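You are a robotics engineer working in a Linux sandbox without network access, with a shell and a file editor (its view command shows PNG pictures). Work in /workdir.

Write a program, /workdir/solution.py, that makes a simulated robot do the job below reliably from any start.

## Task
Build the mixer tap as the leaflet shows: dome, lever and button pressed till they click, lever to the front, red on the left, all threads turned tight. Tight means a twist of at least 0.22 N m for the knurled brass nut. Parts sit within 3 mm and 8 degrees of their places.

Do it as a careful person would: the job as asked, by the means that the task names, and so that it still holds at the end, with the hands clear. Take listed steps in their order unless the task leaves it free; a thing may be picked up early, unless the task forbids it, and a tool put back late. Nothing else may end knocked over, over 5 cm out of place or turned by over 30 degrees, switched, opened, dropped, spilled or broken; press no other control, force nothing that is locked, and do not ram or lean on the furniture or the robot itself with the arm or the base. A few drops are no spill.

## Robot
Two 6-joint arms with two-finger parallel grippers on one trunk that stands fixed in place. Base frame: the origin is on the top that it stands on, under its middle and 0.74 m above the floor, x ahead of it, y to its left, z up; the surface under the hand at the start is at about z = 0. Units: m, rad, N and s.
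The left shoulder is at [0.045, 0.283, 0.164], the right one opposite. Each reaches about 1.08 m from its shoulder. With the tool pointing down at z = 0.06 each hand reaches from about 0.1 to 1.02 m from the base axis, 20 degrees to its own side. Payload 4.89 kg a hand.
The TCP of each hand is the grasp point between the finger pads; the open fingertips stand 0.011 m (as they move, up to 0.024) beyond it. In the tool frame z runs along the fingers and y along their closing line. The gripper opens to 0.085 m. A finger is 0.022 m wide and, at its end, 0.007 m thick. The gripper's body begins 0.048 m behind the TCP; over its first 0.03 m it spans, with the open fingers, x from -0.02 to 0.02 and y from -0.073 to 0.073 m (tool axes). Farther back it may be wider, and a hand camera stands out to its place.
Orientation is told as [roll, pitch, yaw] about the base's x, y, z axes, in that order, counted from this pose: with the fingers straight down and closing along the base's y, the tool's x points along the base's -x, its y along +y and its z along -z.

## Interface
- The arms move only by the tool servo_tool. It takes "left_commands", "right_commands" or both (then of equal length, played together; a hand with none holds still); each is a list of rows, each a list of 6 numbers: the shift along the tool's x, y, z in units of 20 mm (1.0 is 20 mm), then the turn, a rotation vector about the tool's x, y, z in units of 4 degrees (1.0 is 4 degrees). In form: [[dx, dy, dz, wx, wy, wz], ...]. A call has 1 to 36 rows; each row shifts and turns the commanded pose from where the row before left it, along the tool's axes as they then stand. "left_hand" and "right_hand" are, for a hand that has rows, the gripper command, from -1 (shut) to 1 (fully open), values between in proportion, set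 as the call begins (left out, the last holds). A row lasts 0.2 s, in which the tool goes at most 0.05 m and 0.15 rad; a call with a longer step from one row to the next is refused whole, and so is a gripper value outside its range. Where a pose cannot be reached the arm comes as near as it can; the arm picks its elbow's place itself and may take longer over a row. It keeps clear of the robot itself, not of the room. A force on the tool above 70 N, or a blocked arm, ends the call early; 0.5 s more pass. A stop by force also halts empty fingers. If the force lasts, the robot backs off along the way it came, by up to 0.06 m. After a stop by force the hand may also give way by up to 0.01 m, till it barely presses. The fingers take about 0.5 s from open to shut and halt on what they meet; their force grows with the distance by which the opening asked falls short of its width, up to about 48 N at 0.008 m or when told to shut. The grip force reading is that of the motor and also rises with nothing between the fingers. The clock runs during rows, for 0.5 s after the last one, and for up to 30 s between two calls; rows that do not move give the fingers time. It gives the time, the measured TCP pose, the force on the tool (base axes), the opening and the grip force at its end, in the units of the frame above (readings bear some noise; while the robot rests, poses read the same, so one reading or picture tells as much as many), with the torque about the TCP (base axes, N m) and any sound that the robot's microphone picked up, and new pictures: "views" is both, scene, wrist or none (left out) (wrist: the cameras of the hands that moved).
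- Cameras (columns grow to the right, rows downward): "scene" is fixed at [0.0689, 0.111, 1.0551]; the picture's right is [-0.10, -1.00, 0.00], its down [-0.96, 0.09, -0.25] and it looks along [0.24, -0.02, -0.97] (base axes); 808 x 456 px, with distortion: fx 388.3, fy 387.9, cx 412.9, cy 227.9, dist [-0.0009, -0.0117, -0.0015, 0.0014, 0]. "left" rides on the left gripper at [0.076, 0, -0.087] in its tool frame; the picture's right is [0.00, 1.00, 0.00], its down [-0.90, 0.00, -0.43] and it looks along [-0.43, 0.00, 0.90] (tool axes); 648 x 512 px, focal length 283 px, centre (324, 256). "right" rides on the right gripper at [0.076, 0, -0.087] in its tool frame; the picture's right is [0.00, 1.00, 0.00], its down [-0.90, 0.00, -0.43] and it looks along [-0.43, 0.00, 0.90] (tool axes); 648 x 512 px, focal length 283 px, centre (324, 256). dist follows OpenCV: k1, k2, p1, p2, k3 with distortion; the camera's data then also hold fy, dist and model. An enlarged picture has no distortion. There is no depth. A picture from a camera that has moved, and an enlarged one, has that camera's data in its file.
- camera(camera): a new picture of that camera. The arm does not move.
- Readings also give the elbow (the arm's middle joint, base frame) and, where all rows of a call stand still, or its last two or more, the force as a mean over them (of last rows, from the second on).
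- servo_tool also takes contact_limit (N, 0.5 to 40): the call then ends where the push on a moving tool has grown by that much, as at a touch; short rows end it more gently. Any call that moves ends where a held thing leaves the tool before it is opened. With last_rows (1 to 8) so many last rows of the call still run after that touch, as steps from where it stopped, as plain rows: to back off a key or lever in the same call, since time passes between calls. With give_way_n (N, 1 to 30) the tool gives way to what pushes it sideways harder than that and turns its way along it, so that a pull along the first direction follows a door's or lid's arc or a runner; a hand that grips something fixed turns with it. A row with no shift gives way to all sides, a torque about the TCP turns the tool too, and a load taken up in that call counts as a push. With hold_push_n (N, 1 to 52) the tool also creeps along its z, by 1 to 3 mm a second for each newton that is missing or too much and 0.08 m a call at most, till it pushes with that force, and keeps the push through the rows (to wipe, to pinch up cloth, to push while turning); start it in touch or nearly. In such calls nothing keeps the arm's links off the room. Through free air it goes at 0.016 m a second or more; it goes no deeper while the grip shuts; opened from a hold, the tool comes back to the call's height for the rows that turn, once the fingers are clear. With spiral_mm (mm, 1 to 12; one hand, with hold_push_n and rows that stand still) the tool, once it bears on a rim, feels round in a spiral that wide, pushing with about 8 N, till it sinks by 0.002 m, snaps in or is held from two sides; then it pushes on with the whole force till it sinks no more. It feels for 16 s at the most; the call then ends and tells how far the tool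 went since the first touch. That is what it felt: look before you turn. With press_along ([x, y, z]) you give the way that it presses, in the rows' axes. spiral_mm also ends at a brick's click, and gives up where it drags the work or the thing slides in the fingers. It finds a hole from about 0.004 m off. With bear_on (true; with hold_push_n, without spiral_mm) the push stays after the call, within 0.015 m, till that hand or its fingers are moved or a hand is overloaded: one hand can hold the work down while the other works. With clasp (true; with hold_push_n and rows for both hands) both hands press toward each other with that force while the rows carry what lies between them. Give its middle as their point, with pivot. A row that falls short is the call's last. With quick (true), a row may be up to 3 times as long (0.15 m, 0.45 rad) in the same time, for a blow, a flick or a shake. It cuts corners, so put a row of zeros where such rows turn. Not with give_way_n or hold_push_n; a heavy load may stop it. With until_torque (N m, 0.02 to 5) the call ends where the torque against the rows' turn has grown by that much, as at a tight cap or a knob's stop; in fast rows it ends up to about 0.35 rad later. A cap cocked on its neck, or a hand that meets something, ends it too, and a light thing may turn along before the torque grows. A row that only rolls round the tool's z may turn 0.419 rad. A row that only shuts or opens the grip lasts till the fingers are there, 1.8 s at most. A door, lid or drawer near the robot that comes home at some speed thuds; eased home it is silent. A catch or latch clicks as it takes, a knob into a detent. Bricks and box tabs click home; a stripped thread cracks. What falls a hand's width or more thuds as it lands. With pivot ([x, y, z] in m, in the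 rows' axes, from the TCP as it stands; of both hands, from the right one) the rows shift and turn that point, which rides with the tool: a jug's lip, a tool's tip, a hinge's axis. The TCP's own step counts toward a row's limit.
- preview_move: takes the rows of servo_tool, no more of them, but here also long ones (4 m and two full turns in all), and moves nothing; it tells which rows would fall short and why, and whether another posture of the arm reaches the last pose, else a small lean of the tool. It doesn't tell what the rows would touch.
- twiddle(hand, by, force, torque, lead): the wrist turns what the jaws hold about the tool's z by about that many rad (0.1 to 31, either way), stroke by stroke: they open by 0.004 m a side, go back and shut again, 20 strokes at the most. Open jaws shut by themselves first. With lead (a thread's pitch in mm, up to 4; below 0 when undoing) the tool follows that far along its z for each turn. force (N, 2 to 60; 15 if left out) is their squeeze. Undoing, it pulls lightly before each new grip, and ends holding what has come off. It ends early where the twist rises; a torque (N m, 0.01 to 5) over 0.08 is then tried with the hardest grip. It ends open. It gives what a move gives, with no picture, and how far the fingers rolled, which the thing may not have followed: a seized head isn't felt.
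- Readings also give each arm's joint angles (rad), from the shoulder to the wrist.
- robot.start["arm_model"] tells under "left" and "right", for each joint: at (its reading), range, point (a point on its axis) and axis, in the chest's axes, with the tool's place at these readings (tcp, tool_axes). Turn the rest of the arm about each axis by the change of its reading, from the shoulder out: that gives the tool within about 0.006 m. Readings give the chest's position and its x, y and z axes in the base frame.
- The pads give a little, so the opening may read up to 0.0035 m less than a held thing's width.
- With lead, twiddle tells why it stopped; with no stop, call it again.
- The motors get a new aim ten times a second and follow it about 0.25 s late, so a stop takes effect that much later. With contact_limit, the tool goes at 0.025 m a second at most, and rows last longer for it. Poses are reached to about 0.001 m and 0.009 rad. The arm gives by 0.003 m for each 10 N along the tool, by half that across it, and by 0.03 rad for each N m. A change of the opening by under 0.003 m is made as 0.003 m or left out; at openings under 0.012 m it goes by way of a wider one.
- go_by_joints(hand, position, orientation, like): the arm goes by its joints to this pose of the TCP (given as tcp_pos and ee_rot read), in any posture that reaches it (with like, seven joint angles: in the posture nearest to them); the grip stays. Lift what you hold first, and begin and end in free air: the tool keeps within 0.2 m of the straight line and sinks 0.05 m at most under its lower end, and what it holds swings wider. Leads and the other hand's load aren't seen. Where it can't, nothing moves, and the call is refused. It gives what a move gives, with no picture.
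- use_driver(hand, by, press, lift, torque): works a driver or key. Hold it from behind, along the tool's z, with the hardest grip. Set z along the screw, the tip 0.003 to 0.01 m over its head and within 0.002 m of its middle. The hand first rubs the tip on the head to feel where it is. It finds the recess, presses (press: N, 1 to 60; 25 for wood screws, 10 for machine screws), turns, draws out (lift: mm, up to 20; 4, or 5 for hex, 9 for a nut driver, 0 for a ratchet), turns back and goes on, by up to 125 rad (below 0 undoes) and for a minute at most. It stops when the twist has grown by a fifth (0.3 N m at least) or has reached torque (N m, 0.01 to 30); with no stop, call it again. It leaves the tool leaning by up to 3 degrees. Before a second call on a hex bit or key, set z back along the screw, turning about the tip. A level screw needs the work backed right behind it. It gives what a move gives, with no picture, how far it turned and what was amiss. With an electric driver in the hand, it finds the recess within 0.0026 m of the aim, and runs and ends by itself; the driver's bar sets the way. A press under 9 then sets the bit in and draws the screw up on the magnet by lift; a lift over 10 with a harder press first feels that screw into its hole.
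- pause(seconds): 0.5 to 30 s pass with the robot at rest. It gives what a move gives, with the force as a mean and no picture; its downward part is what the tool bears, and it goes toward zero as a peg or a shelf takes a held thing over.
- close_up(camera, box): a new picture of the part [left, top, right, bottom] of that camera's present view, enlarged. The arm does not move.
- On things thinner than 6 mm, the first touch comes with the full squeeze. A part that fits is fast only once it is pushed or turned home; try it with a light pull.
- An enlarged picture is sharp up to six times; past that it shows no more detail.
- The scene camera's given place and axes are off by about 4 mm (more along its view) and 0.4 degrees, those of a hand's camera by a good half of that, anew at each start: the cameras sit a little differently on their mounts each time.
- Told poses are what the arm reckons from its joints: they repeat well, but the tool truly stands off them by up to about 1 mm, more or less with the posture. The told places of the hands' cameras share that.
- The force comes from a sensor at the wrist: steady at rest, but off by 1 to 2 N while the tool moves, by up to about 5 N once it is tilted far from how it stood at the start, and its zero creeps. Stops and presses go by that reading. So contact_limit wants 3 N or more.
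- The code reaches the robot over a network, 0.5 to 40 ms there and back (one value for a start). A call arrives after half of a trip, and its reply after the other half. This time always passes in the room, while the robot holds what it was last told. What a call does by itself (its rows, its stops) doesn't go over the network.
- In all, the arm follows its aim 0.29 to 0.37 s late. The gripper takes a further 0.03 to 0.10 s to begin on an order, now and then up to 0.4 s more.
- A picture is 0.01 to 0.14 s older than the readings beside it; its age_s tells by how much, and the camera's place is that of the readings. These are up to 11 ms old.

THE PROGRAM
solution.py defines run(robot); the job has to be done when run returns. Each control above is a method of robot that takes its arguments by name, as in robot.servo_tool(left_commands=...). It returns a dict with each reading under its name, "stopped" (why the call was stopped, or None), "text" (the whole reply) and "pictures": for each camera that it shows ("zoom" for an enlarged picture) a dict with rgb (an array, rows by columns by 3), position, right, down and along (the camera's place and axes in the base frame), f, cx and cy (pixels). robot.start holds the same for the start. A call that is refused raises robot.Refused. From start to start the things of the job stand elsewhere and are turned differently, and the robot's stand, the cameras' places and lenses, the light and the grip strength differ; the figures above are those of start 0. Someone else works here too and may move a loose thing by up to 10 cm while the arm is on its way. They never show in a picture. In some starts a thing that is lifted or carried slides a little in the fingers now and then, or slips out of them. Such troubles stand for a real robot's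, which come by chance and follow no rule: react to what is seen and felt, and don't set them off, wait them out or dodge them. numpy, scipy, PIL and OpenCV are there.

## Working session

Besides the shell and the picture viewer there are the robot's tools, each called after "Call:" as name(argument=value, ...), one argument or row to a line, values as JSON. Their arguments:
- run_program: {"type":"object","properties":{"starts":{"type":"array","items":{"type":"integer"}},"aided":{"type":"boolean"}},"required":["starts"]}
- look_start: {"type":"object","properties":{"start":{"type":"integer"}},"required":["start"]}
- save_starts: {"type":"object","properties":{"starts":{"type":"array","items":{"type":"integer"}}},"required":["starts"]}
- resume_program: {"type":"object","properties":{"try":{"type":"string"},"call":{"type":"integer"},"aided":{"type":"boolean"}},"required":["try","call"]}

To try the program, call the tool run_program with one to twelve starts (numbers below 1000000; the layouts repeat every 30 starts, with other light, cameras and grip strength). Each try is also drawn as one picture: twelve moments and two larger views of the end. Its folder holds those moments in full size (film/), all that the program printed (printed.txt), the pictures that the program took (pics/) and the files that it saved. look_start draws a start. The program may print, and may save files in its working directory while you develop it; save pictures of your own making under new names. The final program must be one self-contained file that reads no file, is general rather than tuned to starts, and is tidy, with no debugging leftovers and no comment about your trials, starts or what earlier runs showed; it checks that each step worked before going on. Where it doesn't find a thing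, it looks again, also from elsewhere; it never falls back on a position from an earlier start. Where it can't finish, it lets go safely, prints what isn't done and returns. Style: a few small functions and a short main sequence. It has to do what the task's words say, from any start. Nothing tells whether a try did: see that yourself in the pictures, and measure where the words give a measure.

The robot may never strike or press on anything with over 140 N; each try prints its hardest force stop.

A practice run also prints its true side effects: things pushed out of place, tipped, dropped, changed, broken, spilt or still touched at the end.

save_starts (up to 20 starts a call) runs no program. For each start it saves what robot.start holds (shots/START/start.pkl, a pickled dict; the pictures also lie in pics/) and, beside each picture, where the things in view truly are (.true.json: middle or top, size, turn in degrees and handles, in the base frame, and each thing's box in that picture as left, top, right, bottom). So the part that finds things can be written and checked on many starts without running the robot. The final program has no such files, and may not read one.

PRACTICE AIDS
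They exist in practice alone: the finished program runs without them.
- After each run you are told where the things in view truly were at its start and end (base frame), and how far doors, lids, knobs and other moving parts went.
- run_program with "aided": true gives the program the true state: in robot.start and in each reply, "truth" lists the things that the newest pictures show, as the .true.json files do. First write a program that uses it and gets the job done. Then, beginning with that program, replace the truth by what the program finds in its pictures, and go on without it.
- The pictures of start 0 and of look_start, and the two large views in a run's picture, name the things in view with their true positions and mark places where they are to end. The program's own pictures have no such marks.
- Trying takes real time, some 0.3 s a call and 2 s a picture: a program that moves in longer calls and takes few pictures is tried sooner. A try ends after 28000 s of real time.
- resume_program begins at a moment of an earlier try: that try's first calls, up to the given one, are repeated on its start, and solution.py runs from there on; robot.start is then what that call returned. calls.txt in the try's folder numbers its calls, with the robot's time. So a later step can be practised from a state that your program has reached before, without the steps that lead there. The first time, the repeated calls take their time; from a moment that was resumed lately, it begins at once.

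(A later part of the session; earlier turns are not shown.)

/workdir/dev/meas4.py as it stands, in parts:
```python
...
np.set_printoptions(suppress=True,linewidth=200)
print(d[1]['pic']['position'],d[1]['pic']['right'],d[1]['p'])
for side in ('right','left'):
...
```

Call:
run_program(
  starts=[2,7],
)

```text
start 2: the program ran to its end; ended at 92 s after 65 calls; force stops 0; side effects: none; picture: runs/019_start2/film.png
truly, at the start (base frame, m): tap base ring middle [0.255, 0.155, 0.026], turned -90.0 degrees; glide ring middle [0.25, 0.275, 0.029], turned -90.0 degrees; tap spout middle [0.386, 0.185, 0.049], turned -90.0 degrees; glide ring middle [0.34, 0.275, 0.029], turned -90.0 degrees; tap cartridge middle [0.23, 0.076, 0.046], turned -111.0 degrees; knurled brass nut middle [0.35, -0.13, 0.026], turned -90.0 degrees; tap dome middle [0.445, -0.13, 0.032], turned -90.0 degrees; tap lever middle [0.404, -0.235, 0.038], turned -90.0 degrees; hot and cold button middle [0.255, -0.225, 0.029], turned -90.0 degrees; tap leaflet middle [0.645, -0.065, 0.133], turned -95.0 degrees; tap body middle [0.385, 0.02, 0.072], turned -90.0 degrees; tap kit board middle [0.34, 0.02, 0.023], turned -90.0 degrees
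truly, at the end (base frame, m): tap base ring middle [0.255, 0.155, 0.026], turned -90.0 degrees; glide ring middle [0.25, 0.275, 0.029], turned -90.0 degrees; tap spout middle [0.386, 0.185, 0.049], turned -90.0 degrees; glide ring middle [0.34, 0.275, 0.029], turned -90.0 degrees; tap cartridge middle [0.23, 0.076, 0.046], turned -111.0 degrees; knurled brass nut middle [0.35, -0.13, 0.026], turned -90.0 degrees; tap dome middle [0.445, -0.13, 0.032], turned -90.0 degrees; tap lever middle [0.404, -0.235, 0.038], turned -90.0 degrees; hot and cold button middle [0.255, -0.225, 0.029], turned -90.0 degrees; tap body middle [0.385, 0.02, 0.072], turned -90.0 degrees; tap kit board middle [0.34, 0.02, 0.023], turned -90.0 degrees; tap leaflet middle [0.645, -0.065, 0.133], turned -95.0 degrees
R p [ 0.3588 -0.0202  0.3284] rot [ 98.38 -90.01  -8.42] F [ 0.  -0.9  0.1] T [-0.05  0.11  0.13] w 0.0852 stop None
L p [0.3606 0.2006 0.3302] rot [-89.9    0.11   0.17] F [-2.3 -0.9 -3.2] T [-0.47  0.02  0.25] w 0.0753 stop None
L0.08 p [0.3603 0.0799 0.3291] rot [-89.9    0.11   0.11] F [-2.7 -0.6 -3.5] T [-0.5   0.02  0.29] w 0.0753 stop None
L0.05 p [0.3595 0.05   0.3307] rot [-89.9    0.11   0.11] F [-2.6 -0.9 -2.7] T [-0.4   0.01  0.3 ] w 0.0753 stop None
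L0.035 p [0.3607 0.0349 0.3299] rot [-90.01   0.11   0.17] F [-2.5 -1.4 -3.3] T [-0.48  0.02  0.29] w 0.0753 stop None
L0.02 p [0.3594 0.0196 0.3297] rot [-89.9    0.11   0.11] F [-2.4 -0.9 -2.7] T [-0.41  0.    0.26] w 0.0753 stop None
L0.012 p [0.3602 0.0122 0.3303] rot [-89.9    0.11   0.11] F [-2.5 -0.7 -2.8] T [-0.41  0.02  0.28] w 0.0753 stop None
R p [0.3613 0.0006 0.3306] rot [89.78  0.    0.11] F [ 0.5 -2.1 -0.3] T [-0.03  0.09  0.15] w 0.0351 stop None
L p [3.589e-01 1.000e-04 4.504e-01] rot [ -0.23   0.11 -90.18] F [0.2 0.5 0. ] T [-0.09  0.03  0.01] w 0.03 stop None
L0.1 p [0.3597 0.     0.4298] rot [ -0.23   0.11 -90.13] F [0.5 0.2 0.5] T [-0.02  0.07  0.  ] w 0.03 stop None
L0.08 p [ 3.602e-01 -3.000e-04  4.099e-01] rot [ -0.23   0.11 -90.13] F [ 0.8 -0.2  0.1] T [ 0.04  0.11 -0.01] w 0.03 stop None
L0.06 p [0.3602 0.0008 0.39  ] rot [ -0.23   0.11 -90.13] F [0.7 0.5 0.2] T [-0.07  0.11  0.01] w 0.03 stop None
L0.05 p [ 0.3603 -0.0004  0.3801] rot [ -0.23   0.11 -90.13] F [0.6 0.5 0.3] T [-0.07  0.1   0.  ] w 0.03 stop None

start 7: the program ran to its end; ended at 88 s after 65 calls; force stops 0; side effects: none; picture: runs/019_start7/film.png
truly, at the start (base frame, m): tap base ring middle [0.255, 0.105, 0.026], turned -90.0 degrees; glide ring middle [0.25, 0.225, 0.029], turned -90.0 degrees; tap spout middle [0.386, 0.135, 0.049], turned -90.0 degrees; glide ring middle [0.34, 0.225, 0.029], turned -90.0 degrees; tap cartridge middle [0.306, -0.265, 0.046], turned 133.0 degrees; knurled brass nut middle [0.35, -0.18, 0.026], turned -90.0 degrees; tap dome middle [0.445, -0.18, 0.032], turned -90.0 degrees; tap lever middle [0.404, -0.285, 0.038], turned -90.0 degrees; hot and cold button middle [0.255, -0.275, 0.029], turned -90.0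 degrees; tap leaflet middle [0.631, 0.037, 0.133], turned -85.0 degrees; tap body middle [0.385, -0.03, 0.072], turned -90.0 degrees; tap kit board middle [0.34, -0.03, 0.023], turned -90.0 degrees
truly, at the end (base frame, m): tap base ring middle [0.255, 0.105, 0.026], turned -90.0 degrees; glide ring middle [0.25, 0.225, 0.029], turned -90.0 degrees; tap spout middle [0.386, 0.135, 0.049], turned -90.0 degrees; glide ring middle [0.34, 0.225, 0.029], turned -90.0 degrees; tap cartridge middle [0.306, -0.265, 0.046], turned 133.0 degrees; knurled brass nut middle [0.35, -0.18, 0.026], turned -90.0 degrees; tap dome middle [0.445, -0.18, 0.032], turned -90.0 degrees; tap lever middle [0.404, -0.285, 0.038], turned -90.0 degrees; hot and cold button middle [0.255, -0.275, 0.029], turned -90.0 degrees; tap body middle [0.385, -0.03, 0.072], turned -90.0 degrees; tap kit board middle [0.34, -0.03, 0.023], turned -90.0 degrees; tap leaflet middle [0.631, 0.037, 0.133], turned -85.0 degrees
R p [ 0.3592 -0.0204  0.3294] rot [  8.08 -89.61  81.7 ] F [-0.9 -0.4  0.8] T [-0.13 -0.08 -0.17] w 0.0853 stop None
L p [0.361  0.2002 0.3292] rot [-89.9    0.17   0.29] F [ 0.8 -0.1 -1.6] T [-0.3  -0.07 -0.24] w 0.0752 stop None
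L0.08 p [0.3597 0.0791 0.3297] rot [-89.84   0.23   0.11] F [ 1.  -0.3 -1.9] T [-0.35 -0.08 -0.27] w 0.0752 stop None
L0.05 p [0.3594 0.0501 0.3302] rot [-89.9    0.29   0.11] F [ 1.5  0.1 -1.7] T [-0.33 -0.08 -0.35] w 0.0752 stop None
L0.035 p [0.3604 0.0349 0.3293] rot [-90.01   0.17   0.23] F [ 0.5  0.2 -1.6] T [-0.3  -0.08 -0.2 ] w 0.0752 stop None
L0.02 p [0.3598 0.0203 0.3304] rot [-89.78   0.17   0.11] F [ 1.4 -0.1 -1.2] T [-0.25 -0.07 -0.32] w 0.0752 stop None
L0.012 p [0.36   0.0122 0.3303] rot [-89.78   0.29   0.11] F [ 1.   0.2 -1.7] T [-0.32 -0.08 -0.28] w 0.0752 stop None
R p [0.3611 0.0008 0.3308] rot [ 9.013e+01 -6.000e-02  2.900e-01] F [-1.1 -0.5  0.2] T [-0.09 -0.08 -0.21] w 0.0348 stop None
L p [0.359  0.0007 0.4497] rot [-4.000e-01 -6.000e-02 -9.018e+01] F [-0.3  0.1  0.2] T [-0.03 -0.03 -0.01] w 0.03 stop None
L0.1 p [ 3.598e-01 -2.000e-04  4.294e-01] rot [ -0.4   -0.11 -90.07] F [ 0.   0.9 -0.1] T [-0.14  0.    0.01] w 0.03 stop None
L0.08 p [ 3.598e-01 -1.000e-04  4.108e-01] rot [ -0.34  -0.17 -90.13] F [0.1 0.  0.5] T [0.   0.02 0.  ] w 0.03 stop None
L0.06 p [0.3605 0.0009 0.3898] rot [ -0.4   -0.17 -90.13] F [-0.3  0.2  1.5] T [-0.02 -0.04  0.01] w 0.03 stop None
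L0.05 p [ 3.600e-01 -2.000e-04  3.795e-01] rot [ -0.4   -0.11 -90.13] F [-0.7  0.4 -0.1] T [-0.06 -0.08  0.  ] w 0.03 stop None
```

```bash
ls /workdir/runs | tail -3
```

```text
018_start2
019_start2
019_start7
```

```bash
cd /workdir; cat > dev/land.py <<'E'
import pickle,numpy as np
from scipy.spatial.transform import Rotation as Rot
np.set_printoptions(suppress=True,linewidth=200,precision=2)
for s in (2,7):
    D=pickle.load(open(f'runs/019_start{s}/land.pkl','rb'))
    R=D[0][3]; cmd=np.zeros(3); 
    Rc=np.array([[0,-.9029,-.4299],[1,0,0],[0,-.4299,.9029]])
    c0=D[0][4]; p0=D[0][2]
    for tag,rows,p,Rt,c,Rcam,q,t in D:
        cmd=cmd+R@np.sum(rows,0)[:3]*0.02
        pc=c-Rcam@Rc.T@[0.076,0,-0.087]
        if s==2 or tag in('zero','z1','cl'): print(tag,'tcp',(p-p0-cmd)*1e3,'cam',(c-c0-cmd)*1e3,'diff',(pc-p)*1e3,'rot',Rot.from_matrix(Rcam@D[0][5].T).as_rotvec()*1e3)
E
python dev/land.py
```

```text
zero tcp [0. 0. 0.] cam [0. 0. 0.] diff [ 0.67  0.31 -0.02] rot [ 0.  0. -0.]
zero tcp [0. 0. 0.] cam [ 0.  -0.1  0. ] diff [ 0.68  0.2  -0.02] rot [ 0.02 -0.09 -0.05]
zero tcp [0. 0. 0.] cam [0. 0. 0.] diff [ 0.67  0.3  -0.02] rot [ 0.07 -0.   -0.05]
zero tcp [0. 0. 0.] cam [ 0.  -0.1  0. ] diff [ 0.68  0.2  -0.02] rot [ 0.02 -0.09 -0.05]
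zero tcp [0. 0. 0.] cam [0. 0. 0.] diff [ 0.68  0.3  -0.02] rot [ 0.07 -0.09 -0.05]
z1 tcp [-0.1  0.1  0.1] cam [ 0.1 -0.2 -0. ] diff [ 0.86  0.01 -0.15] rot [0.   0.27 0.  ]
z1 tcp [-0.1  0.1  0.2] cam [ 0.1 -0.3 -0.1] diff [ 0.88 -0.08 -0.32] rot [ 0.15 -0.09 -0.03]
z1 tcp [-0.2  0.3 -0. ] cam [ 0.1 -0.2 -0. ] diff [ 0.99 -0.18 -0.03] rot [ 0.07 -0.05  0.12]
z1 tcp [-0.2  0.4  0.1] cam [ 0.2 -0.3  0.1] diff [ 1.11 -0.38 -0.  ] rot [ 0.3  -0.4  -0.19]
z1 tcp [-0.1  0.2 -0. ] cam [ 0.1 -0.2 -0. ] diff [ 0.86 -0.11 -0.04] rot [-0.21  0.13 -0.05]
z1 tcp [0.1 0.3 0.2] cam [ 0.  -0.3 -0.2] diff [ 0.59 -0.28 -0.41] rot [ 0.21 -0.22 -0.  ]
z1 tcp [-0.2  0.2 -0. ] cam [ 0.1 -0.3 -0. ] diff [ 0.99 -0.19 -0.03] rot [ 0.17 -0.05 -0.07]
z1 tcp [-0.1  0.3  0.1] cam [ 0.  -0.1  0. ] diff [ 0.79 -0.1  -0.11] rot [-0.07 -0.22  0.02]
z20 tcp [-0.2  0.2 -0.3] cam [ 0.2  0.1 -0.3] diff [ 1.06  0.2  -0.05] rot [-0.12  0.27 -0.03]
z20 tcp [0.  0.2 0.1] cam [-0.1 -0.3 -0.2] diff [ 0.62 -0.18 -0.28] rot [ 0.28 -0.58 -0.15]
z20 tcp [0.2 0.4 0.1] cam [ 0.1 -0.3 -0.1] diff [ 0.55 -0.41 -0.24] rot [-0.21  0.22 -0.05]
z20 tcp [-0.2  0.2 -0.3] cam [ 0.1 -0.4 -0.6] diff [ 1.02 -0.31 -0.29] rot [-0.05 -0.54 -0.07]
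z20 tcp [-0.1  0.  -0. ] cam [ 0.1 -0.1 -0.1] diff [ 0.87  0.19 -0.12] rot [-0.23  0.    0.05]
z20 tcp [-0.3  0.2  0. ] cam [ 0.1 -0.3  0. ] diff [ 1.11 -0.19  0.01] rot [ 0.21 -0.45 -0.26]
z20 tcp [ 0.   0.4 -0.5] cam [ 0.3 -0.2 -0.5] diff [ 0.95 -0.32 -0.04] rot [-0.26  0.22 -0.07]
z20 tcp [-0.1  0.3  0.3] cam [ 0.1 -0.2  0.1] diff [ 0.91 -0.15 -0.19] rot [ 0.33 -0.45  0.14]
z20+0 tcp [-0.1  0.3  0.1] cam [ 0.  -0.2 -0.2] diff [ 0.77 -0.22 -0.32] rot [-0.1   0.   -0.23]
z20+0 tcp [-0.3  0.1  0.1] cam [-0.1 -0.3  0. ] diff [ 0.89 -0.09 -0.11] rot [-0.09 -0.22  0.14]
z20+0 tcp [-0.4  0.2 -0.1] cam [ 0.1 -0.1 -0.3] diff [ 1.18  0.02 -0.22] rot [-0.19 -0.09  0.33]
z20+0 tcp [-0.1  0.2  0.3] cam [ 0.  -0.1  0.2] diff [ 0.77  0.03 -0.12] rot [ 0.14 -0.    0.04]
z20+0 tcp [-0.2  0.2 -0.1] cam [ 0.4 -0.3 -0.2] diff [ 1.28 -0.21 -0.12] rot [-0.26 -0.09  0.  ]
z20+0 tcp [ 0.2  0.2 -0.1] cam [ 0.3 -0.4  0. ] diff [ 0.76 -0.28  0.07] rot [0.05 0.09 0.02]
z20+0 tcp [ 0.1  0.2 -0.3] cam [ 0.4 -0.2 -0.4] diff [ 0.98 -0.09 -0.12] rot [-0.09 -0.09  0.09]
z20+0 tcp [-0.3  0.2 -0.2] cam [ 0.1 -0.3 -0.2] diff [ 1.06 -0.18 -0.03] rot [0.1  0.09 0.02]
x.3 tcp [-0.   0.2 -0.2] cam [ 0.4 -0.3 -0.2] diff [ 1.07 -0.18 -0.02] rot [ 0.1  -0.    0.02]
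x.3 tcp [-0.7  0.4  0. ] cam [-0.6 -0.  -0.2] diff [ 0.8  -0.05 -0.2 ] rot [ 0.12 -0.31  0.4 ]
x.3 tcp [-0.3  0.4  0. ] cam [-0.2 -0.  -0.2] diff [ 0.8  -0.05 -0.2 ] rot [ 0.14 -0.31  0.3 ]
x.3 tcp [-0.   0.4 -0.1] cam [ 0.1 -0.  -0.2] diff [ 0.8  -0.05 -0.1 ] rot [ 0.12 -0.31  0.35]
x.3 tcp [-0.3  0.4  0. ] cam [-0.2 -0.  -0.2] diff [ 0.79 -0.05 -0.21] rot [ 0.19 -0.22  0.3 ]
x.3 tcp [-0.6  0.4 -0.1] cam [-0.5 -0.  -0.2] diff [ 0.79 -0.05 -0.11] rot [ 0.12 -0.22  0.35]
x.3 tcp [-0.9  0.4  0. ] cam [-0.8 -0.  -0.2] diff [ 0.79 -0.05 -0.21] rot [ 0.17 -0.22  0.35]
x.3 tcp [ 0.3  0.3 -0.4] cam [ 0.2 -0.2 -0.4] diff [ 0.57 -0.22 -0.02] rot [-0.1   0.   -0.23]
cl tcp [ 0.1  0.4 -0.2] cam [ 0.2 -0.1 -0.3] diff [ 0.76 -0.21 -0.15] rot [-0.21  0.27  0.05]
cl tcp [-0.1  0.2  0.3] cam [ 0.2 -0.3  0.1] diff [ 1.02 -0.2  -0.19] rot [ 0.09 -0.54 -0.19]
cl tcp [ 0.2  0.3 -0.6] cam [ 0.3 -0.1 -0.5] diff [ 0.77 -0.11  0.08] rot [-0.16  0.    0.  ]
cl tcp [-0.2  0.2  0. ] cam [ 0.2 -0.5 -0.2] diff [ 1.11 -0.35 -0.19] rot [ 0.19 -0.45  0.25]
cl tcp [-0.1  0.1 -0.5] cam [ 0.3 -0.3 -0.4] diff [ 1.05 -0.11  0.04] rot [-0.23  0.36  0.05]
cl tcp [0.1 0.  0. ] cam [-0.  -0.4 -0.4] diff [ 0.61 -0.08 -0.4 ] rot [ 0.28 -0.4  -0.1 ]
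zero tcp [0. 0. 0.] cam [0. 0. 0.] diff [-0.61  0.57  0.27] rot [-0.  0. -0.]
zero tcp [0.  0.  0.1] cam [0. 0. 0.] diff [-0.61  0.58  0.17] rot [ 0.1  -0.    0.02]
zero tcp [0.  0.  0.1] cam [0. 0. 0.] diff [-0.61  0.58  0.17] rot [ 0.1  -0.    0.02]
zero tcp [0.  0.  0.1] cam [0. 0. 0.] diff [-0.61  0.58  0.17] rot [ 0.1  -0.    0.02]
zero tcp [0.  0.  0.1] cam [0. 0. 0.] diff [-0.61  0.58  0.17] rot [ 0.1  -0.    0.02]
z1 tcp [-0.1 -0.1  0.2] cam [ 0.4 -0.1 -0.3] diff [-0.11  0.51 -0.24] rot [-0.56  0.13 -0.04]
z1 tcp [-0.1  0.1  0.1] cam [ 0.1 -0.3 -0.2] diff [-0.39  0.12 -0.02] rot [-0.61 -0.11  0.17]
z1 tcp [-0.1  0.1  1.1] cam [ 0.1 -0.3  0.8] diff [-0.41  0.11 -0.03] rot [-0.66  0.    0.15]
z1 tcp [-0.1  0.1  0.1] cam [ 0.1 -0.3 -0.2] diff [-0.41  0.11 -0.03] rot [-0.66  0.    0.15]
z1 tcp [-0.1  0.1  1. ] cam [ 0.1 -0.3  0.8] diff [-0.41  0.11  0.07] rot [-0.66  0.    0.15]
z1 tcp [-0.1  0.1  0. ] cam [ 0.1 -0.3 -0.2] diff [-0.41  0.11  0.07] rot [-0.66  0.    0.15]
z1 tcp [-0.1  0.1  1.1] cam [ 0.1 -0.3  0.8] diff [-0.41  0.11 -0.03] rot [-0.66  0.    0.15]
z1 tcp [-0.1  0.1  0.1] cam [ 0.1 -0.3 -0.2] diff [-0.41  0.11 -0.03] rot [-0.66  0.    0.15]
cl tcp [-0.24  0.14  0.1 ] cam [ 0.16  0.24 -0.3 ] diff [-0.2   0.6  -0.12] rot [-0.71 -0.13 -0.11]
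cl tcp [-0.   0.1  0.4] cam [-0.  -0.1 -0.1] diff [-0.56  0.36 -0.21] rot [ 0.07 -0.4  -0.09]
cl tcp [-0.24  0.14 -0.1 ] cam [ 0.16 -0.06 -0.3 ] diff [-0.2   0.32  0.06] rot [-0.5   0.04 -0.06]
cl tcp [-0.1  0.   0.3] cam [ 0.1 -0.1  0.1] diff [-0.38  0.45  0.09] rot [ 0.05 -0.31 -0.26]
cl tcp [-0.04  0.24  0.6 ] cam [ 0.26 -0.06  0.3 ] diff [-0.31  0.23 -0.04] rot [-0.14  0.13 -0.26]
cl tcp [-0.1 -0.1  0.7] cam [ 0.2 -0.2  0.4] diff [-0.27  0.45  0.  ] rot [-0.   -0.45 -0.21]
```

```bash
mkdir -p /workdir/src; cd /workdir; cat > src/a_geometry.py <<'E'
import cv2
import numpy as np
from scipy.optimize import least_squares
from scipy.spatial.transform import Rotation

MM, DEG = 0.001, np.pi / 180
X, Y, Z = np.eye(3)


# ---------------------------------------------------------------- poses (4 x 4 matrices)

def pose(position=(0, 0, 0), axes=np.eye(3)):
    T = np.eye(4)
    T[:3, :3], T[:3, 3] = axes, position
    return T


def turn(vector):
    return Rotation.from_rotvec(vector).as_matrix()


def turn_of(axes):
    return Rotation.from_matrix(axes[:3, :3]).as_rotvec()


def spin(axis, degrees):
    return pose(axes=turn(np.asarray(axis) * degrees * DEG))


def inv(T):
    return pose(-T[:3, 3] @ T[:3, :3], T[:3, :3].T)


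def apply(T, points):
    return np.asarray(points) @ T[:3, :3].T + T[:3, 3]


def nudged(T, delta, pivot):
    """T shifted by delta[:3] and turned by delta[3:] about the point pivot."""
    return pose(pivot + delta[:3], turn(delta[3:])) @ pose(-pivot) @ T


def unit(v):
    return v / (np.linalg.norm(v, axis=-1, keepdims=True) + 1e-12)


# ---------------------------------------------------------------- shapes (given in mm)

def lathe(*profile, n=40, arc=(0, 360)):
    """Rings of a turned body; the profile (radius, height) runs up the outside."""
    a = np.linspace(*arc, n + 1) * DEG
    return np.array([np.c_[r * np.cos(a), r * np.sin(a), np.full(n + 1, z)] for r, z in profile])


def block(x, y, z):
    corners = [(x[1], y[0]), (x[1], y[1]), (x[0], y[1]), (x[0], y[0]), (x[1], y[0])]
    rings = np.array([[(*c, h) for c in corners] for h in (z[0], z[0], z[1], z[1])], float)
    rings[[0, 3]] = rings[[0, 3], :4].mean(1, keepdims=True)
    return rings


def pipe(radius, *path, n=20):
    """Rings of a closed pipe along a path of (x, z) points."""
    path = np.array([(x, 0, z) for x, z in path], float)
    along = unit(np.gradient(path, axis=0))
    a = np.linspace(0, 360, n + 1)[:, None] * DEG
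    rings = [p + radius * (np.cos(a) * Y + np.sin(a) * np.cross(t, Y)) for p, t in zip(path, along)]
    return np.array([path[0] + 0 * a, *rings, path[-1] + 0 * a])


def spaced(count):
    """For runs of count[i] samples: the run of each sample and its place in it, 0 to 1."""
    run = np.repeat(np.arange(len(count)), count)
    return run, (np.arange(len(run)) - (np.cumsum(count) - count)[run] + 0.5) / count[run]


class Shape:
    """A rigid thing's surface, with samples of its edges and of its coloured faces."""

    def __init__(self, *plain, step=3, **coloured):
        pieces = [(p, None) for p in plain] + [(p, c) for c, ps in coloured.items() for p in ps]
        quads, colours, edges = [], [], []
        for g, colour in pieces:
            g = g * MM
            q = np.stack([g[:-1, :-1], g[:-1, 1:], g[1:, 1:], g[1:, :-1]], 2)
            n = unit(np.cross(q[:, :, 2] - q[:, :, 0], q[:, :, 3] - q[:, :, 1]))
            first = 0 if np.allclose(g[0], g[-1]) else 1
            edges.append(np.stack([q[:, :, 0], q[:, :, 1], n, np.roll(n, 1, 0)], 2)[first:].reshape(-1, 4, 3))
            edges.append(np.stack([q[:, :, 0], q[:, :, 3], n, np.roll(n, 1, 1)], 2).reshape(-1, 4, 3))
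            quads.append(q.reshape(-1, 4, 3))
            colours += [colour] * len(quads[-1])
        quads, edges = np.concatenate(quads), np.concatenate(edges)
        self.triangles = np.concatenate([quads[:, [0, 1, 2]], quads[:, [0, 2, 3]]])
        span = edges[:, 1] - edges[:, 0]
        length = np.linalg.norm(span, axis=1)
        count = np.ceil(length / (step * MM) - 1e-6).astype(int)
        i, t = spaced(count)
        self.points, self.tangents = edges[i, 0] + t[:, None] * span[i], unit(span[i])
        self.normals, self.lengths = edges[i, 2:], length[i] / count[i]
        self.sharp = (self.normals[:, 0] * self.normals[:, 1]).sum(1) < 0.85
        self.spots = {c: quads[[k == c for k in colours]].mean(1) for c in coloured}
        self.cloud = surface_points(quads, min(2 * step, 8) * MM)


def surface_points(quads, step):
    """Points about step apart all over the quads."""
    sides = np.linalg.norm(quads - np.roll(quads, -1, 1), axis=2)
    out = []
    for q, s in zip(quads, np.ceil(np.maximum(sides[:, :2], sides[:, 2:]) / step).astype(int)):
        u, v = np.linspace(0, 1, s[0] + 1)[:, None, None], np.linspace(0, 1, s[1] + 1)[:, None]
        out.append(((1 - v) * (q[0] + u * (q[1] - q[0])) + v * (q[3] + u * (q[2] - q[3]))).reshape(-1, 3))
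    out = np.concatenate(out)
    return out[np.unique(np.round(out / (step / 2)), axis=0, return_index=True)[1]]


def hidden(points, eye, things):
    """Which points lie behind any of the things, each a (shape, pose), as seen from eye."""
    t = np.concatenate([apply(T, shape.triangles) for shape, T in things]) - eye
    normals = np.cross(np.roll(t, -1, 1), np.roll(t, -2, 1))
    volume = (normals[:, 0] * t[:, 0]).sum(1)
    front = volume < -1e-14
    weights = (normals[front] / volume[front, None, None]).astype(np.float32) @ (points - eye).T.astype(np.float32)
    return ((weights.min(1) > 0) & (weights.sum(1) > 1.004)).any(0)
E
cat > src/b_vision.py <<'E'


# ---------------------------------------------------------------- seeing

class View:
    """A picture, the pose of its camera (x right, y down, z ahead) and its edges."""

    def __init__(self, picture, camera):
        self.camera, self.eye = camera, camera[:3, 3]
        self.f, self.centre = picture['f'], np.array([picture['cx'], picture['cy']]) - 0.5
        self.rgb = picture['rgb']
        self.size = np.array(self.rgb.shape[1::-1])
        smooth = cv2.GaussianBlur(np.log(self.rgb.astype(np.float32) + 25), (0, 0), 0.9)
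        self.gx, self.gy = (cv2.Sobel(smooth, cv2.CV_32F, *d) / 8 for d in ((1, 0), (0, 1)))
        xx, yy, xy = ((a * b).sum(2) for a, b in ((self.gx, self.gx), (self.gy, self.gy), (self.gx, self.gy)))
        slope, angle = np.sqrt(xx + yy), np.arctan2(2 * xy, xx - yy)
        self.grain = 2 * np.median(slope) + 0.008
        across = [(1000 * slope * f(angle / 2)).astype(np.int16) for f in (np.cos, np.sin)]
        ridge = cv2.Canny(*across, 500 * self.grain, 800 * self.grain, L2gradient=True) > 0
        self.lines = np.dstack([np.cos(angle), np.sin(angle)]) * (ridge * slope / (slope + self.grain))[..., None]
        r, g, b = cv2.split(cv2.GaussianBlur(self.rgb.astype(np.float32) + 8, (0, 0), 1.0))
        self.colours = dict(blue=np.clip((b - np.maximum(r, 0.8 * g)) / b * 4 - 0.8, 0, 1),
                            red=np.clip((r - np.maximum(g, b)) / r * 5 - 1.4, 0, 1))

    def project(self, points):
        local = (points - self.eye) @ self.camera[:3, :3]
        return self.centre + self.f * local[..., :2] / np.maximum(local[..., 2:], MM)

    def shows(self, points):
        return (np.abs(self.project(points) - self.size / 2) < self.size / 2 - 4).all(-1)

    def across(self, points, tangents):
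        """Pixels of edge points and the directions across the edges there."""
        at = self.project(points)
        return at, unit(self.project(points + 1e-4 * tangents) - at)[..., ::-1] * (1, -1)

    def field(self, blur):
        """Edge directions (as doubled angles), spread over blur pixels."""
        spread = cv2.GaussianBlur(self.lines, (0, 0), blur) * np.float32(2.5 * blur)
        return spread / np.maximum(1, np.linalg.norm(spread, axis=2, keepdims=True))

    def nearest_edges(self, at, normals, reach):
        """Offset along each normal to the likeliest edge, and the belief in it."""
        s = np.linspace(-reach, reach, 25)
        line = at[:, None] + s[:, None] * normals[:, None]
        gx, gy = sample(self.gx, line), sample(self.gy, line)
        u, v = normals.T[:, :, None, None]
        g, aslant = np.linalg.norm(gx * u + gy * v, axis=2), np.linalg.norm(gx * v - gy * u, axis=2)
        before, g, after = g[:, :-2], g[:, 1:-1], g[:, 2:]
        s = s[1:-1] + (s[1] - s[0]) * np.clip((after - before) / (4 * g - 2 * before - 2 * after + 1e-9), -1, 1)
        belief = ((g > before) & (g >= after) & (g > 1.5 * aslant[:, 1:-1])) * g * g / (g * g + self.grain ** 2)
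        belief = belief * np.exp(-2 * (s / reach) ** 2)
        pick = np.arange(len(at)), belief.argmax(1)
        return s[pick], belief[pick]


def sample(image, pixels):
    return cv2.remap(image, pixels.astype(np.float32), None, cv2.INTER_LINEAR)


class Outline:
    """The edges and colour spots of a shape that a view shows when the shape stands about at T."""

    def __init__(self, shape, T, view, others=()):
        def in_sight(points):
            keep = view.shows(points)
            keep[keep] = ~hidden(points[keep], view.eye, [(shape, T), *others])
            return keep

        facing = np.einsum('nij,nj->ni', shape.normals, apply(inv(T), view.eye) - shape.points) > 0
        i = np.flatnonzero((facing[:, 0] != facing[:, 1]) | (shape.sharp & facing[:, 0]))
        i = i[in_sight(apply(T, shape.points[i]))]
        self.view, self.points, self.tangents = view, shape.points[i], shape.tangents[i]
        sight = unit(apply(inv(T), view.eye) - self.points)
        self.lengths = shape.lengths[i] * np.linalg.norm(np.cross(sight, self.tangents), axis=1)
        self.spots = {c: p[in_sight(apply(T, p))] for c, p in shape.spots.items()}
        self.scale = view.f / np.linalg.norm(apply(T, shape.points.mean(0)) - view.eye)

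    def scores(self, poses, blur):
        """How well the picture bears out each of many poses, with a tolerance of blur metres."""
        def placed(points):
            return points @ poses[:, :3, :3].transpose(0, 2, 1) + poses[:, None, :3, 3]

        i = np.searchsorted(np.cumsum(self.lengths), np.linspace(0, self.lengths.sum(), 120, endpoint=False))
        at, n = self.view.across(placed(self.points[i]), placed(self.tangents[i]) - poses[:, None, :3, 3])
        field = sample(self.view.field(max(1.0, blur * self.scale)), at)
        score = (field[..., 0] * (n[..., 0] ** 2 - n[..., 1] ** 2) + field[..., 1] * 2 * n[..., 0] * n[..., 1]).mean(1)
        for colour, spots in self.spots.items():
            if len(spots):
                at = self.view.project(placed(spots[::1 + len(spots) // 30]))
                score += 0.25 * sample(self.view.colours[colour], at).mean(1)
        return score

    def equations(self, T, pivot, reach):
        """Linear equations for the nudge that brings the edges onto those of the picture."""
        view, points = self.view, apply(T, self.points)
        at, n = view.across(points, self.tangents @ T[:3, :3].T)
        offset, belief = view.nearest_edges(at, n, reach)
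        depth = (points - view.eye) @ view.camera[:3, 2:3]
        g = np.c_[n * view.f, -(n * (at - view.centre)).sum(1)] @ view.camera[:3, :3].T / depth
        return np.c_[g, np.cross(points - pivot, g)], offset, belief * self.lengths


def polish(outlines, T, guess, pivot, spread, reaches):
    """Pulls T onto the pictures' edges; gives the pose and the share of its edges that are there."""
    for reach in reaches:
        J, offset, weight = map(np.concatenate, zip(*(o.equations(T, pivot, reach) for o in outlines)))
        J, share = J * spread, weight.sum() / sum(o.lengths.sum() for o in outlines)
        weight = weight * 150 * share / (weight.sum() + 1e-9)
        moved = T @ inv(guess)
        so_far = np.r_[apply(moved, pivot) - pivot, turn_of(moved)] / spread
        step = np.linalg.solve(J.T @ (weight[:, None] * J) + np.eye(6), J.T @ (weight * offset) - so_far)
        T = nudged(T, step * spread, pivot)
    return T, share


def fit(shape, guess, views, spread, others=(), pivot=None):
    """The pose near guess that the views bear out best, and how well (0 to 1).

    spread: how far guess may be off along (mm) and about (degrees) the axes of its frame of reference."""
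    spread = np.maximum(spread, 0.01) * np.repeat([MM, DEG], 3)
    pivot = apply(guess, shape.points.mean(0) if pivot is None else pivot)
    random, kept, T = np.random.default_rng(0), np.zeros((1, 6)), guess
    for width, count in ((1, 3000), (0.3, 1200), (0.1, 600)):
        outlines = [o for o in (Outline(shape, T, v, others) for v in views) if len(o.points) > 12]
        if not outlines:
            return guess, 0.0
        deltas = np.r_[kept, kept[np.arange(count) % len(kept)] + random.uniform(-width, width, (count, 6)) * spread]
        poses = np.tile(guess, (len(deltas), 1, 1))
        poses[:, :3] = turn(deltas[:, 3:]) @ (guess[:3] - np.c_[np.zeros((3, 3)), pivot])
        poses[:, :3, 3] += pivot + deltas[:, :3]
        blur = width * max(0.1 * spread[:3].max(), 0.1 * spread[3:].max() * shape.points.std(0).max())
        order = np.argsort(-sum(o.scores(poses, blur) for o in outlines))
        kept, T = deltas[order[:12]], poses[order[0]]
    T, _ = max((polish(outlines, poses[i], guess, pivot, spread, (6, 4, 3)) for i in order[:9:4]), key=lambda r: r[1])
    outlines = [o for o in (Outline(shape, T, v, others) for v in views) if len(o.points) > 12]
    return polish(outlines, T, guess, pivot, spread, (4, 3, 3, 3)) if outlines else (guess, 0.0)
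E
cat > dev/eng.py <<'E'
import pickle,sys,time,glob,json
for f in sorted(glob.glob('/workdir/src/[ab]_*.py')): exec(open(f).read())
np.set_printoptions(suppress=True,linewidth=200,precision=2)
def told(p): 
    R=np.array([p['right'],p['down'],p['along']]).T
    return pose(p['position'],Rotation.from_matrix(R).as_matrix())
def draw(view,things,others=(),scale=1,col=(255,0,255)):
    im=cv2.cvtColor(view.rgb,cv2.COLOR_RGB2BGR); im=cv2.resize(im,None,fx=scale,fy=scale,interpolation=cv2.INTER_CUBIC)
    for s,T in things:
        o=Outline(s,T,view,[t for t in things if t[1] is not T]+list(others))
        if not len(o.points): continue
        for u,v in (view.project(apply(T,o.points))+0.5)*scale-0.5: cv2.circle(im,(int(round(u*8)),int(round(v*8))),9,col,-1,cv2.LINE_AA,3)
    return im
def mont(ims,out,cols,h=None):
    if h: ims=[cv2.resize(im,(int(im.shape[1]*h/im.shape[0]),h),interpolation=cv2.INTER_AREA) for im in ims]
    H=max(i.shape[0] for i in ims); w=max(i.shape[1] for i in ims)
    ims=[np.pad(i,((0,H-i.shape[0]),(0,w-i.shape[1]),(0,0))) for i in ims]
    while len(ims)%cols: ims.append(np.zeros_like(ims[0]))
    cv2.imwrite(out,np.vstack([np.hstack(ims[i:i+cols]) for i in range(0,len(ims),cols)]))
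def label(im,t):
    cv2.putText(im,t,(4,22),0,0.7,(0,0,0),4); cv2.putText(im,t,(4,22),0,0.7,(0,255,255),2); return im
def geofit(make,p0,sig,views,Ts,spread,hs=None,iters=(6,4,3,3),others=()):
    """fit shape parameters p, one shared pose nudge + per view small shifts"""
    p=np.array(p0,float); Ts=list(Ts)
    for reach in iters:
        S=make(*p); rows=[]; rhs=[]; n=len(views); dS=[]
        for k in range(len(p)):
            q=p.copy(); q[k]+=1e-5; S2=make(*q); dS.append((S2.points-S.points)/1e-5 if S2.points.shape==S.points.shape else 0*S.points)
        idx={tuple(x):i for i,x in enumerate(np.c_[S.points,S.tangents])}
        for j,(v,T) in enumerate(zip(views,Ts)):
            o=Outline(S,T,v,others); ii=[idx[tuple(x)] for x in np.c_[o.points,o.tangents]]
            J,off,w=o.equations(T,T[:3,3],reach); w=np.sqrt(w/0.003)
            A=np.zeros((len(off),len(p)+6+3*n))
            for k in range(len(p)): A[:,k]=(J[:,:3]*(dS[k][ii]@T[:3,:3].T)).sum(1)
            A[:,len(p):len(p)+6]=J; A[:,len(p)+6+3*j:len(p)+9+3*j]=J[:,:3]
            rows.append(A*w[:,None]); rhs.append(off*w)
        s=np.r_[sig,np.maximum(spread,.001)*np.repeat([MM,DEG],3),[0.00008]*3*n]
        A=np.vstack(rows+[np.diag(1/s)]); b=np.concatenate(rhs+[np.r_[(p0-p)/np.array(sig),np.zeros(6+3*n)]])
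        x=np.linalg.lstsq(A,b,rcond=None)[0]; p+=x[:len(p)]
        Ts=[nudged(T,x[len(p):len(p)+6]+np.r_[x[len(p)+6+3*j:len(p)+9+3*j],0,0,0],T[:3,3]) for j,T in enumerate(Ts)]
    return p,Ts
E
cat > dev/g1.py <<'E'
exec(open('/workdir/dev/eng.py').read())
d=pickle.load(open('runs/018_start2/geo.pkl','rb')); B=np.array([0.34,0.02,0])
def col(ro=20.9,rt=19.9,ri=18.7,rb=17.8,zo=-1,zi=-1):
    return Shape(lathe((0,-76),(ro,-76),(ro,zo),(rt,0),(ri,0),(rb,zi),(rb,-34),(0,-34)))
ims=[]; Hs={}
for side,idx in (('right',range(1,7)),('left',range(26,32))):
    H=np.eye(4); p=[20.9,19.9,18.7,17.8,-1,-1]
    for it in range(3):
        S=col(*p); views=[View(d[i]['pic'],told(d[i]['pic'])@H) for i in idx]; t=time.time()
        res=[fit(S,pose(B+[.045,0,.129]),[v],[5,5,3,0.3,0.3,0],pivot=(0,0,0)) for v in views]
        print(side,time.time()-t,np.array([np.r_[(T[:3,3]-B)*1e3,q] for T,q in res]).T,sep='\n')
        loc=[apply(inv(v.camera),T[:3,3]) for v,(T,q) in zip(views,res)]
        def r(x):
            Hx=pose(x[:3],turn(x[3:6]))
            return np.concatenate([(apply(inv(told(d[i]['pic'])@Hx),x[6:])-l)/[.0002,.0002,.001] for i,l in zip(idx,loc)]+[x[:3]/.002,x[3:6]/.004])
        x=least_squares(r,np.r_[np.zeros(6),B+[.045,0,.129]]).x; H=pose(x[:3],turn(x[3:6]))
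        print('H',x[:6]*1e3,(x[6:]-B)*1e3)
        views=[View(d[i]['pic'],told(d[i]['pic'])@H) for i in idx]
        Ts=[pose(apply(v.camera,l)) for v,l in zip(views,loc)]
        p,Ts=geofit(col,p,[.5]*6,views,Ts,[1,1,1,.1,.1,0]); print('p',p)
    ims+=[draw(v,[(col(*p),T)])[60:470,120:530] for v,T in zip(views,Ts)]; Hs[side]=H
mont(ims,'pics/m1.png',4); pickle.dump(Hs,open('dev/H.pkl','wb'))
E
python dev/g1.py
```

```text
right
0.6276326179504395
[[ 47.44  45.63  46.67  46.74  44.72  48.82]
 [ -1.09  -1.42   1.63   2.99  -2.31  -1.39]
 [125.23 125.23 125.38 126.39 125.25 126.45]
 [  0.76   0.82   0.71   0.77   0.77   0.8 ]]
H [ 0.79 -0.17 -3.87 -0.27  1.91 -0.05] [ 45.54  -0.19 128.93]
p [20.92 19.94 18.62 17.81 -1.   -1.  ]
right
0.5872905254364014
[[ 45.68  45.49  45.57  45.56  45.52  45.82]
 [  0.01  -0.24  -0.13   0.05  -0.36  -0.22]
 [128.63 129.05 128.81 128.7  128.71 128.76]
 [  0.75   0.84   0.73   0.8    0.77   0.79]]
H [ 0.79 -0.19 -3.91 -0.33  1.91 -0.04] [ 45.54  -0.18 128.93]
p [20.93 19.95 18.63 17.82 -1.   -1.  ]
right
0.6133959293365479
[[ 45.68  45.48  45.57  45.56  45.52  45.83]
 [  0.01  -0.24  -0.13   0.06  -0.35  -0.21]
 [128.62 129.03 128.8  128.69 128.7  128.75]
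 [  0.75   0.84   0.73   0.8    0.77   0.79]]
H [ 0.79 -0.19 -3.97 -0.32  1.93 -0.04] [ 45.54  -0.18 128.93]
p [20.93 19.96 18.63 17.82 -1.   -1.  ]
left
0.594548225402832
[[ 48.8   47.86  42.97  42.83  47.57  49.24]
 [ -2.07  -2.3   -4.34  -4.45   3.23  -2.53]
 [127.17 126.24 127.46 129.62 127.03 129.15]
 [  0.74   0.83   0.73   0.73   0.72   0.78]]
H [ 1.48 -2.36 -3.01  2.92  2.5  -0.18] [ 44.87  -0.39 129.  ]
p [20.93 19.95 18.64 17.81 -1.   -1.  ]
left
0.6095998287200928
[[ 44.96  44.9   44.88  44.81  45.03  45.25]
 [ -0.17  -0.32  -0.49  -0.43  -0.21  -0.52]
 [128.59 129.09 128.91 129.12 128.48 128.63]
 [  0.74   0.84   0.74   0.74   0.74   0.77]]
H [ 1.48 -2.37 -3.12  2.88  2.47 -0.17] [ 44.87  -0.39 128.99]
p [20.95 19.96 18.65 17.82 -1.   -1.  ]
left
0.5914187431335449
[[ 44.95  44.9   44.88  44.81  45.03  45.26]
 [ -0.17  -0.32  -0.48  -0.45  -0.21  -0.52]
 [128.6  129.07 128.92 129.11 128.49 128.61]
 [  0.74   0.84   0.74   0.74   0.74   0.77]]
H [ 1.49 -2.37 -3.24  2.88  2.46 -0.17] [ 44.87  -0.39 129.  ]
p [20.96 19.97 18.66 17.83 -1.   -1.  ]
```

View /workdir/pics/m1.png

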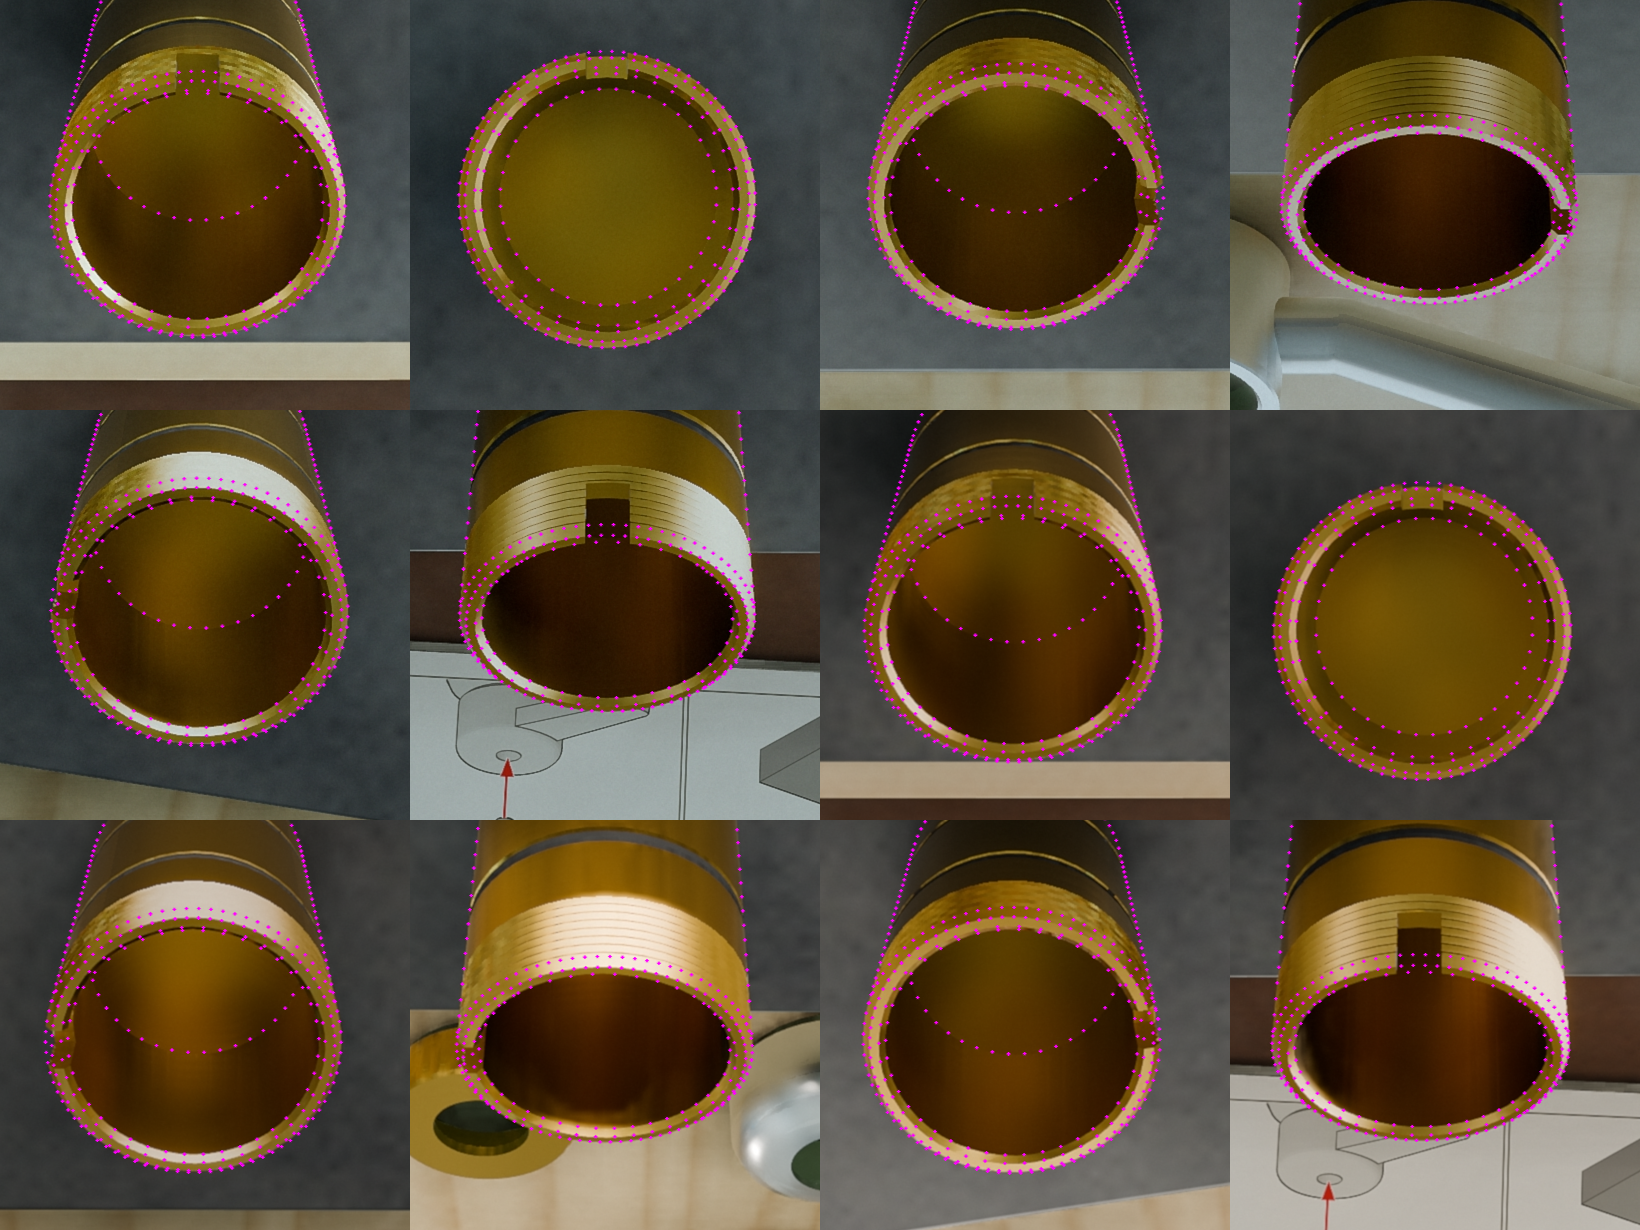

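```bash
cd /workdir; cat > dev/g2.py <<'E'
exec(open('/workdir/dev/eng.py').read())
d=pickle.load(open('runs/018_start2/geo.pkl','rb')); B=np.array([0.34,0.02,0]); Hs=pickle.load(open('dev/H.pkl','rb'))
M={}
M['nut']=(lambda a,b,c,e,t:Shape(lathe((21,0),(a,0),(a,c),(b,15),(e,15),(e,t),(21,t),(21,0))),[24.6,23.9,14.3,12.5,12.5],[.01,-.15,.019],0,[7,8,9])
M['dome']=(lambda a,h,b,c,e,f,r,t:Shape(lathe((26,0),(a,0),(a,h),(b,c),(e,f),(20,25.5),(r,26),(r,t),(26,h),(26,0))),[28.4,14,27.2,19,24.5,23,13.2,24.5],[.105,-.15,.019],0,[10,11,12])
M['lever']=(lambda a,h,b,c,e,t,r,k:Shape(lathe((0,0),(a,0),(a,h),(b,c),(e,t),(r,t+.001),(r,k),(0,k))),[22,20.1,21.2,22.7,19.2,24.1,5.1,18.2],[.1,-.255,.021],0,[13,15,17])
M['button']=(lambda a,h,b,k:Shape(lathe((0,0),(4.8,0),(4.8,k),(a,k),(a,h),(b,14),(0,14))),[9,13,7.8,5.2],[-.085,-.245,.022],0,[19,20,21])
M['cartridge']=(lambda a,h,b,c,e,f,s,k,kz,kt,kw,t,u:Shape(lathe((0,0),(a,0),(a,h),(b,h),(b,c),(e,f),(0,f)),lathe((0,44),(s,44),(s,t),(u,62),(0,62),n=4,arc=(45,405)),red=[block((-k,-17),(-kw,kw),(kz,kt))]),[17.5,35,12,44.2,11.2,45,6.36,21,26,33,2.2,60.5,4.6],[-.11,.056,.015],-21,[22,23,24])
M['base']=(lambda a,h,b,c,e,f:Shape(lathe((e,0),(a,0),(a,h),(b,10),(c,10),(e,f),(e,0))),[29,8,27,22.3,21.2,9],[-.085,.135,.021],0,[32,33,34])
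M['glide']=(lambda a,h,b,c,e,f:Shape(lathe((e,0),(a,0),(a,h),(b,4),(c,4),(e,f),(e,0))),[27,3.4,26.4,22.2,21.2,3.1],[0,.255,.027],0,[35,36,37])
M['spout']=(lambda a,h,b,c,e,f:Shape(lathe((e,0),(a,0),(a,h),(b,44),(c,44),(e,f),(e,0))),[27,43.4,26.4,22.5,21.2,42.7],[.112,.165,.015],0,[38,40,42])
ims=[]
for n in sys.argv[1:]:
    make,p,at,yaw,idx=M[n]
    views=[View(d[i]['pic'],told(d[i]['pic'])@Hs[d[i]['side']]) for i in idx]
    T,q=fit(make(*p),pose(B+at)@spin(Z,yaw),views,[2,2,1,0.3,0.3,3*(n=='cartridge')])
    p,Ts=geofit(make,p,[.7]*len(p),views,[T]*3,[1,1,1,.1,.1,1*(n=='cartridge')],iters=(8,6,4,3,3))
    print(n,round(q,2),p,(Ts[0][:3,3]-B)*1e3,turn_of(Ts[0])/DEG)
    ims+=[draw(v,[(make(*p),T)])[:,60:590] for v,T in zip(views,Ts)]
mont(ims,'pics/m1.png',3 if len(ims)<10 else 4)
E
python dev/g2.py nut dome lever button; cp pics/m1.png pics/m2.png;  python dev/g2.py cartridge base glide spout
```

```text
nut 0.69 [24.71 23.98 13.72 12.65 12.  ] [  10.71 -150.25   19.04] [ 0.07  0.2  -0.  ]
dome 0.63 [28.45 16.38 26.87 19.9  25.48 22.   13.36 24.08] [ 105.56 -150.48   18.3 ] [-0.43  0.1   0.  ]
lever 0.53 [21.88 20.55 21.49 22.04 19.2  24.26  5.12 18.16] [ 100.55 -255.45   20.77] [-0.37  0.02  0.  ]
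button 0.66 [ 9.04 12.44  7.8   5.61] [ -84.32 -245.1    21.21] [-0.13  0.13 -0.  ]
cartridge 0.64 [17.4  33.89 12.04 42.97 10.97 43.94  6.32 20.53 26.86 33.82  2.38 60.64  4.68] [-108.51   55.8    14.74] [  0.02   0.03 -21.09]
base 0.75 [29.01  7.42 26.94 22.24 21.19  9.  ] [-84.85 134.75  21.02] [-0.   -0.11  0.  ]
glide 0.67 [26.93  3.32 26.53 22.17 21.13  2.84] [  0.13 254.99  27.71] [ 0.27 -0.02 -0.  ]
spout 0.73 [26.94 43.22 26.32 22.53 21.21 42.67] [112.23 164.72  15.22] [ 0.02 -0.1   0.  ]
```

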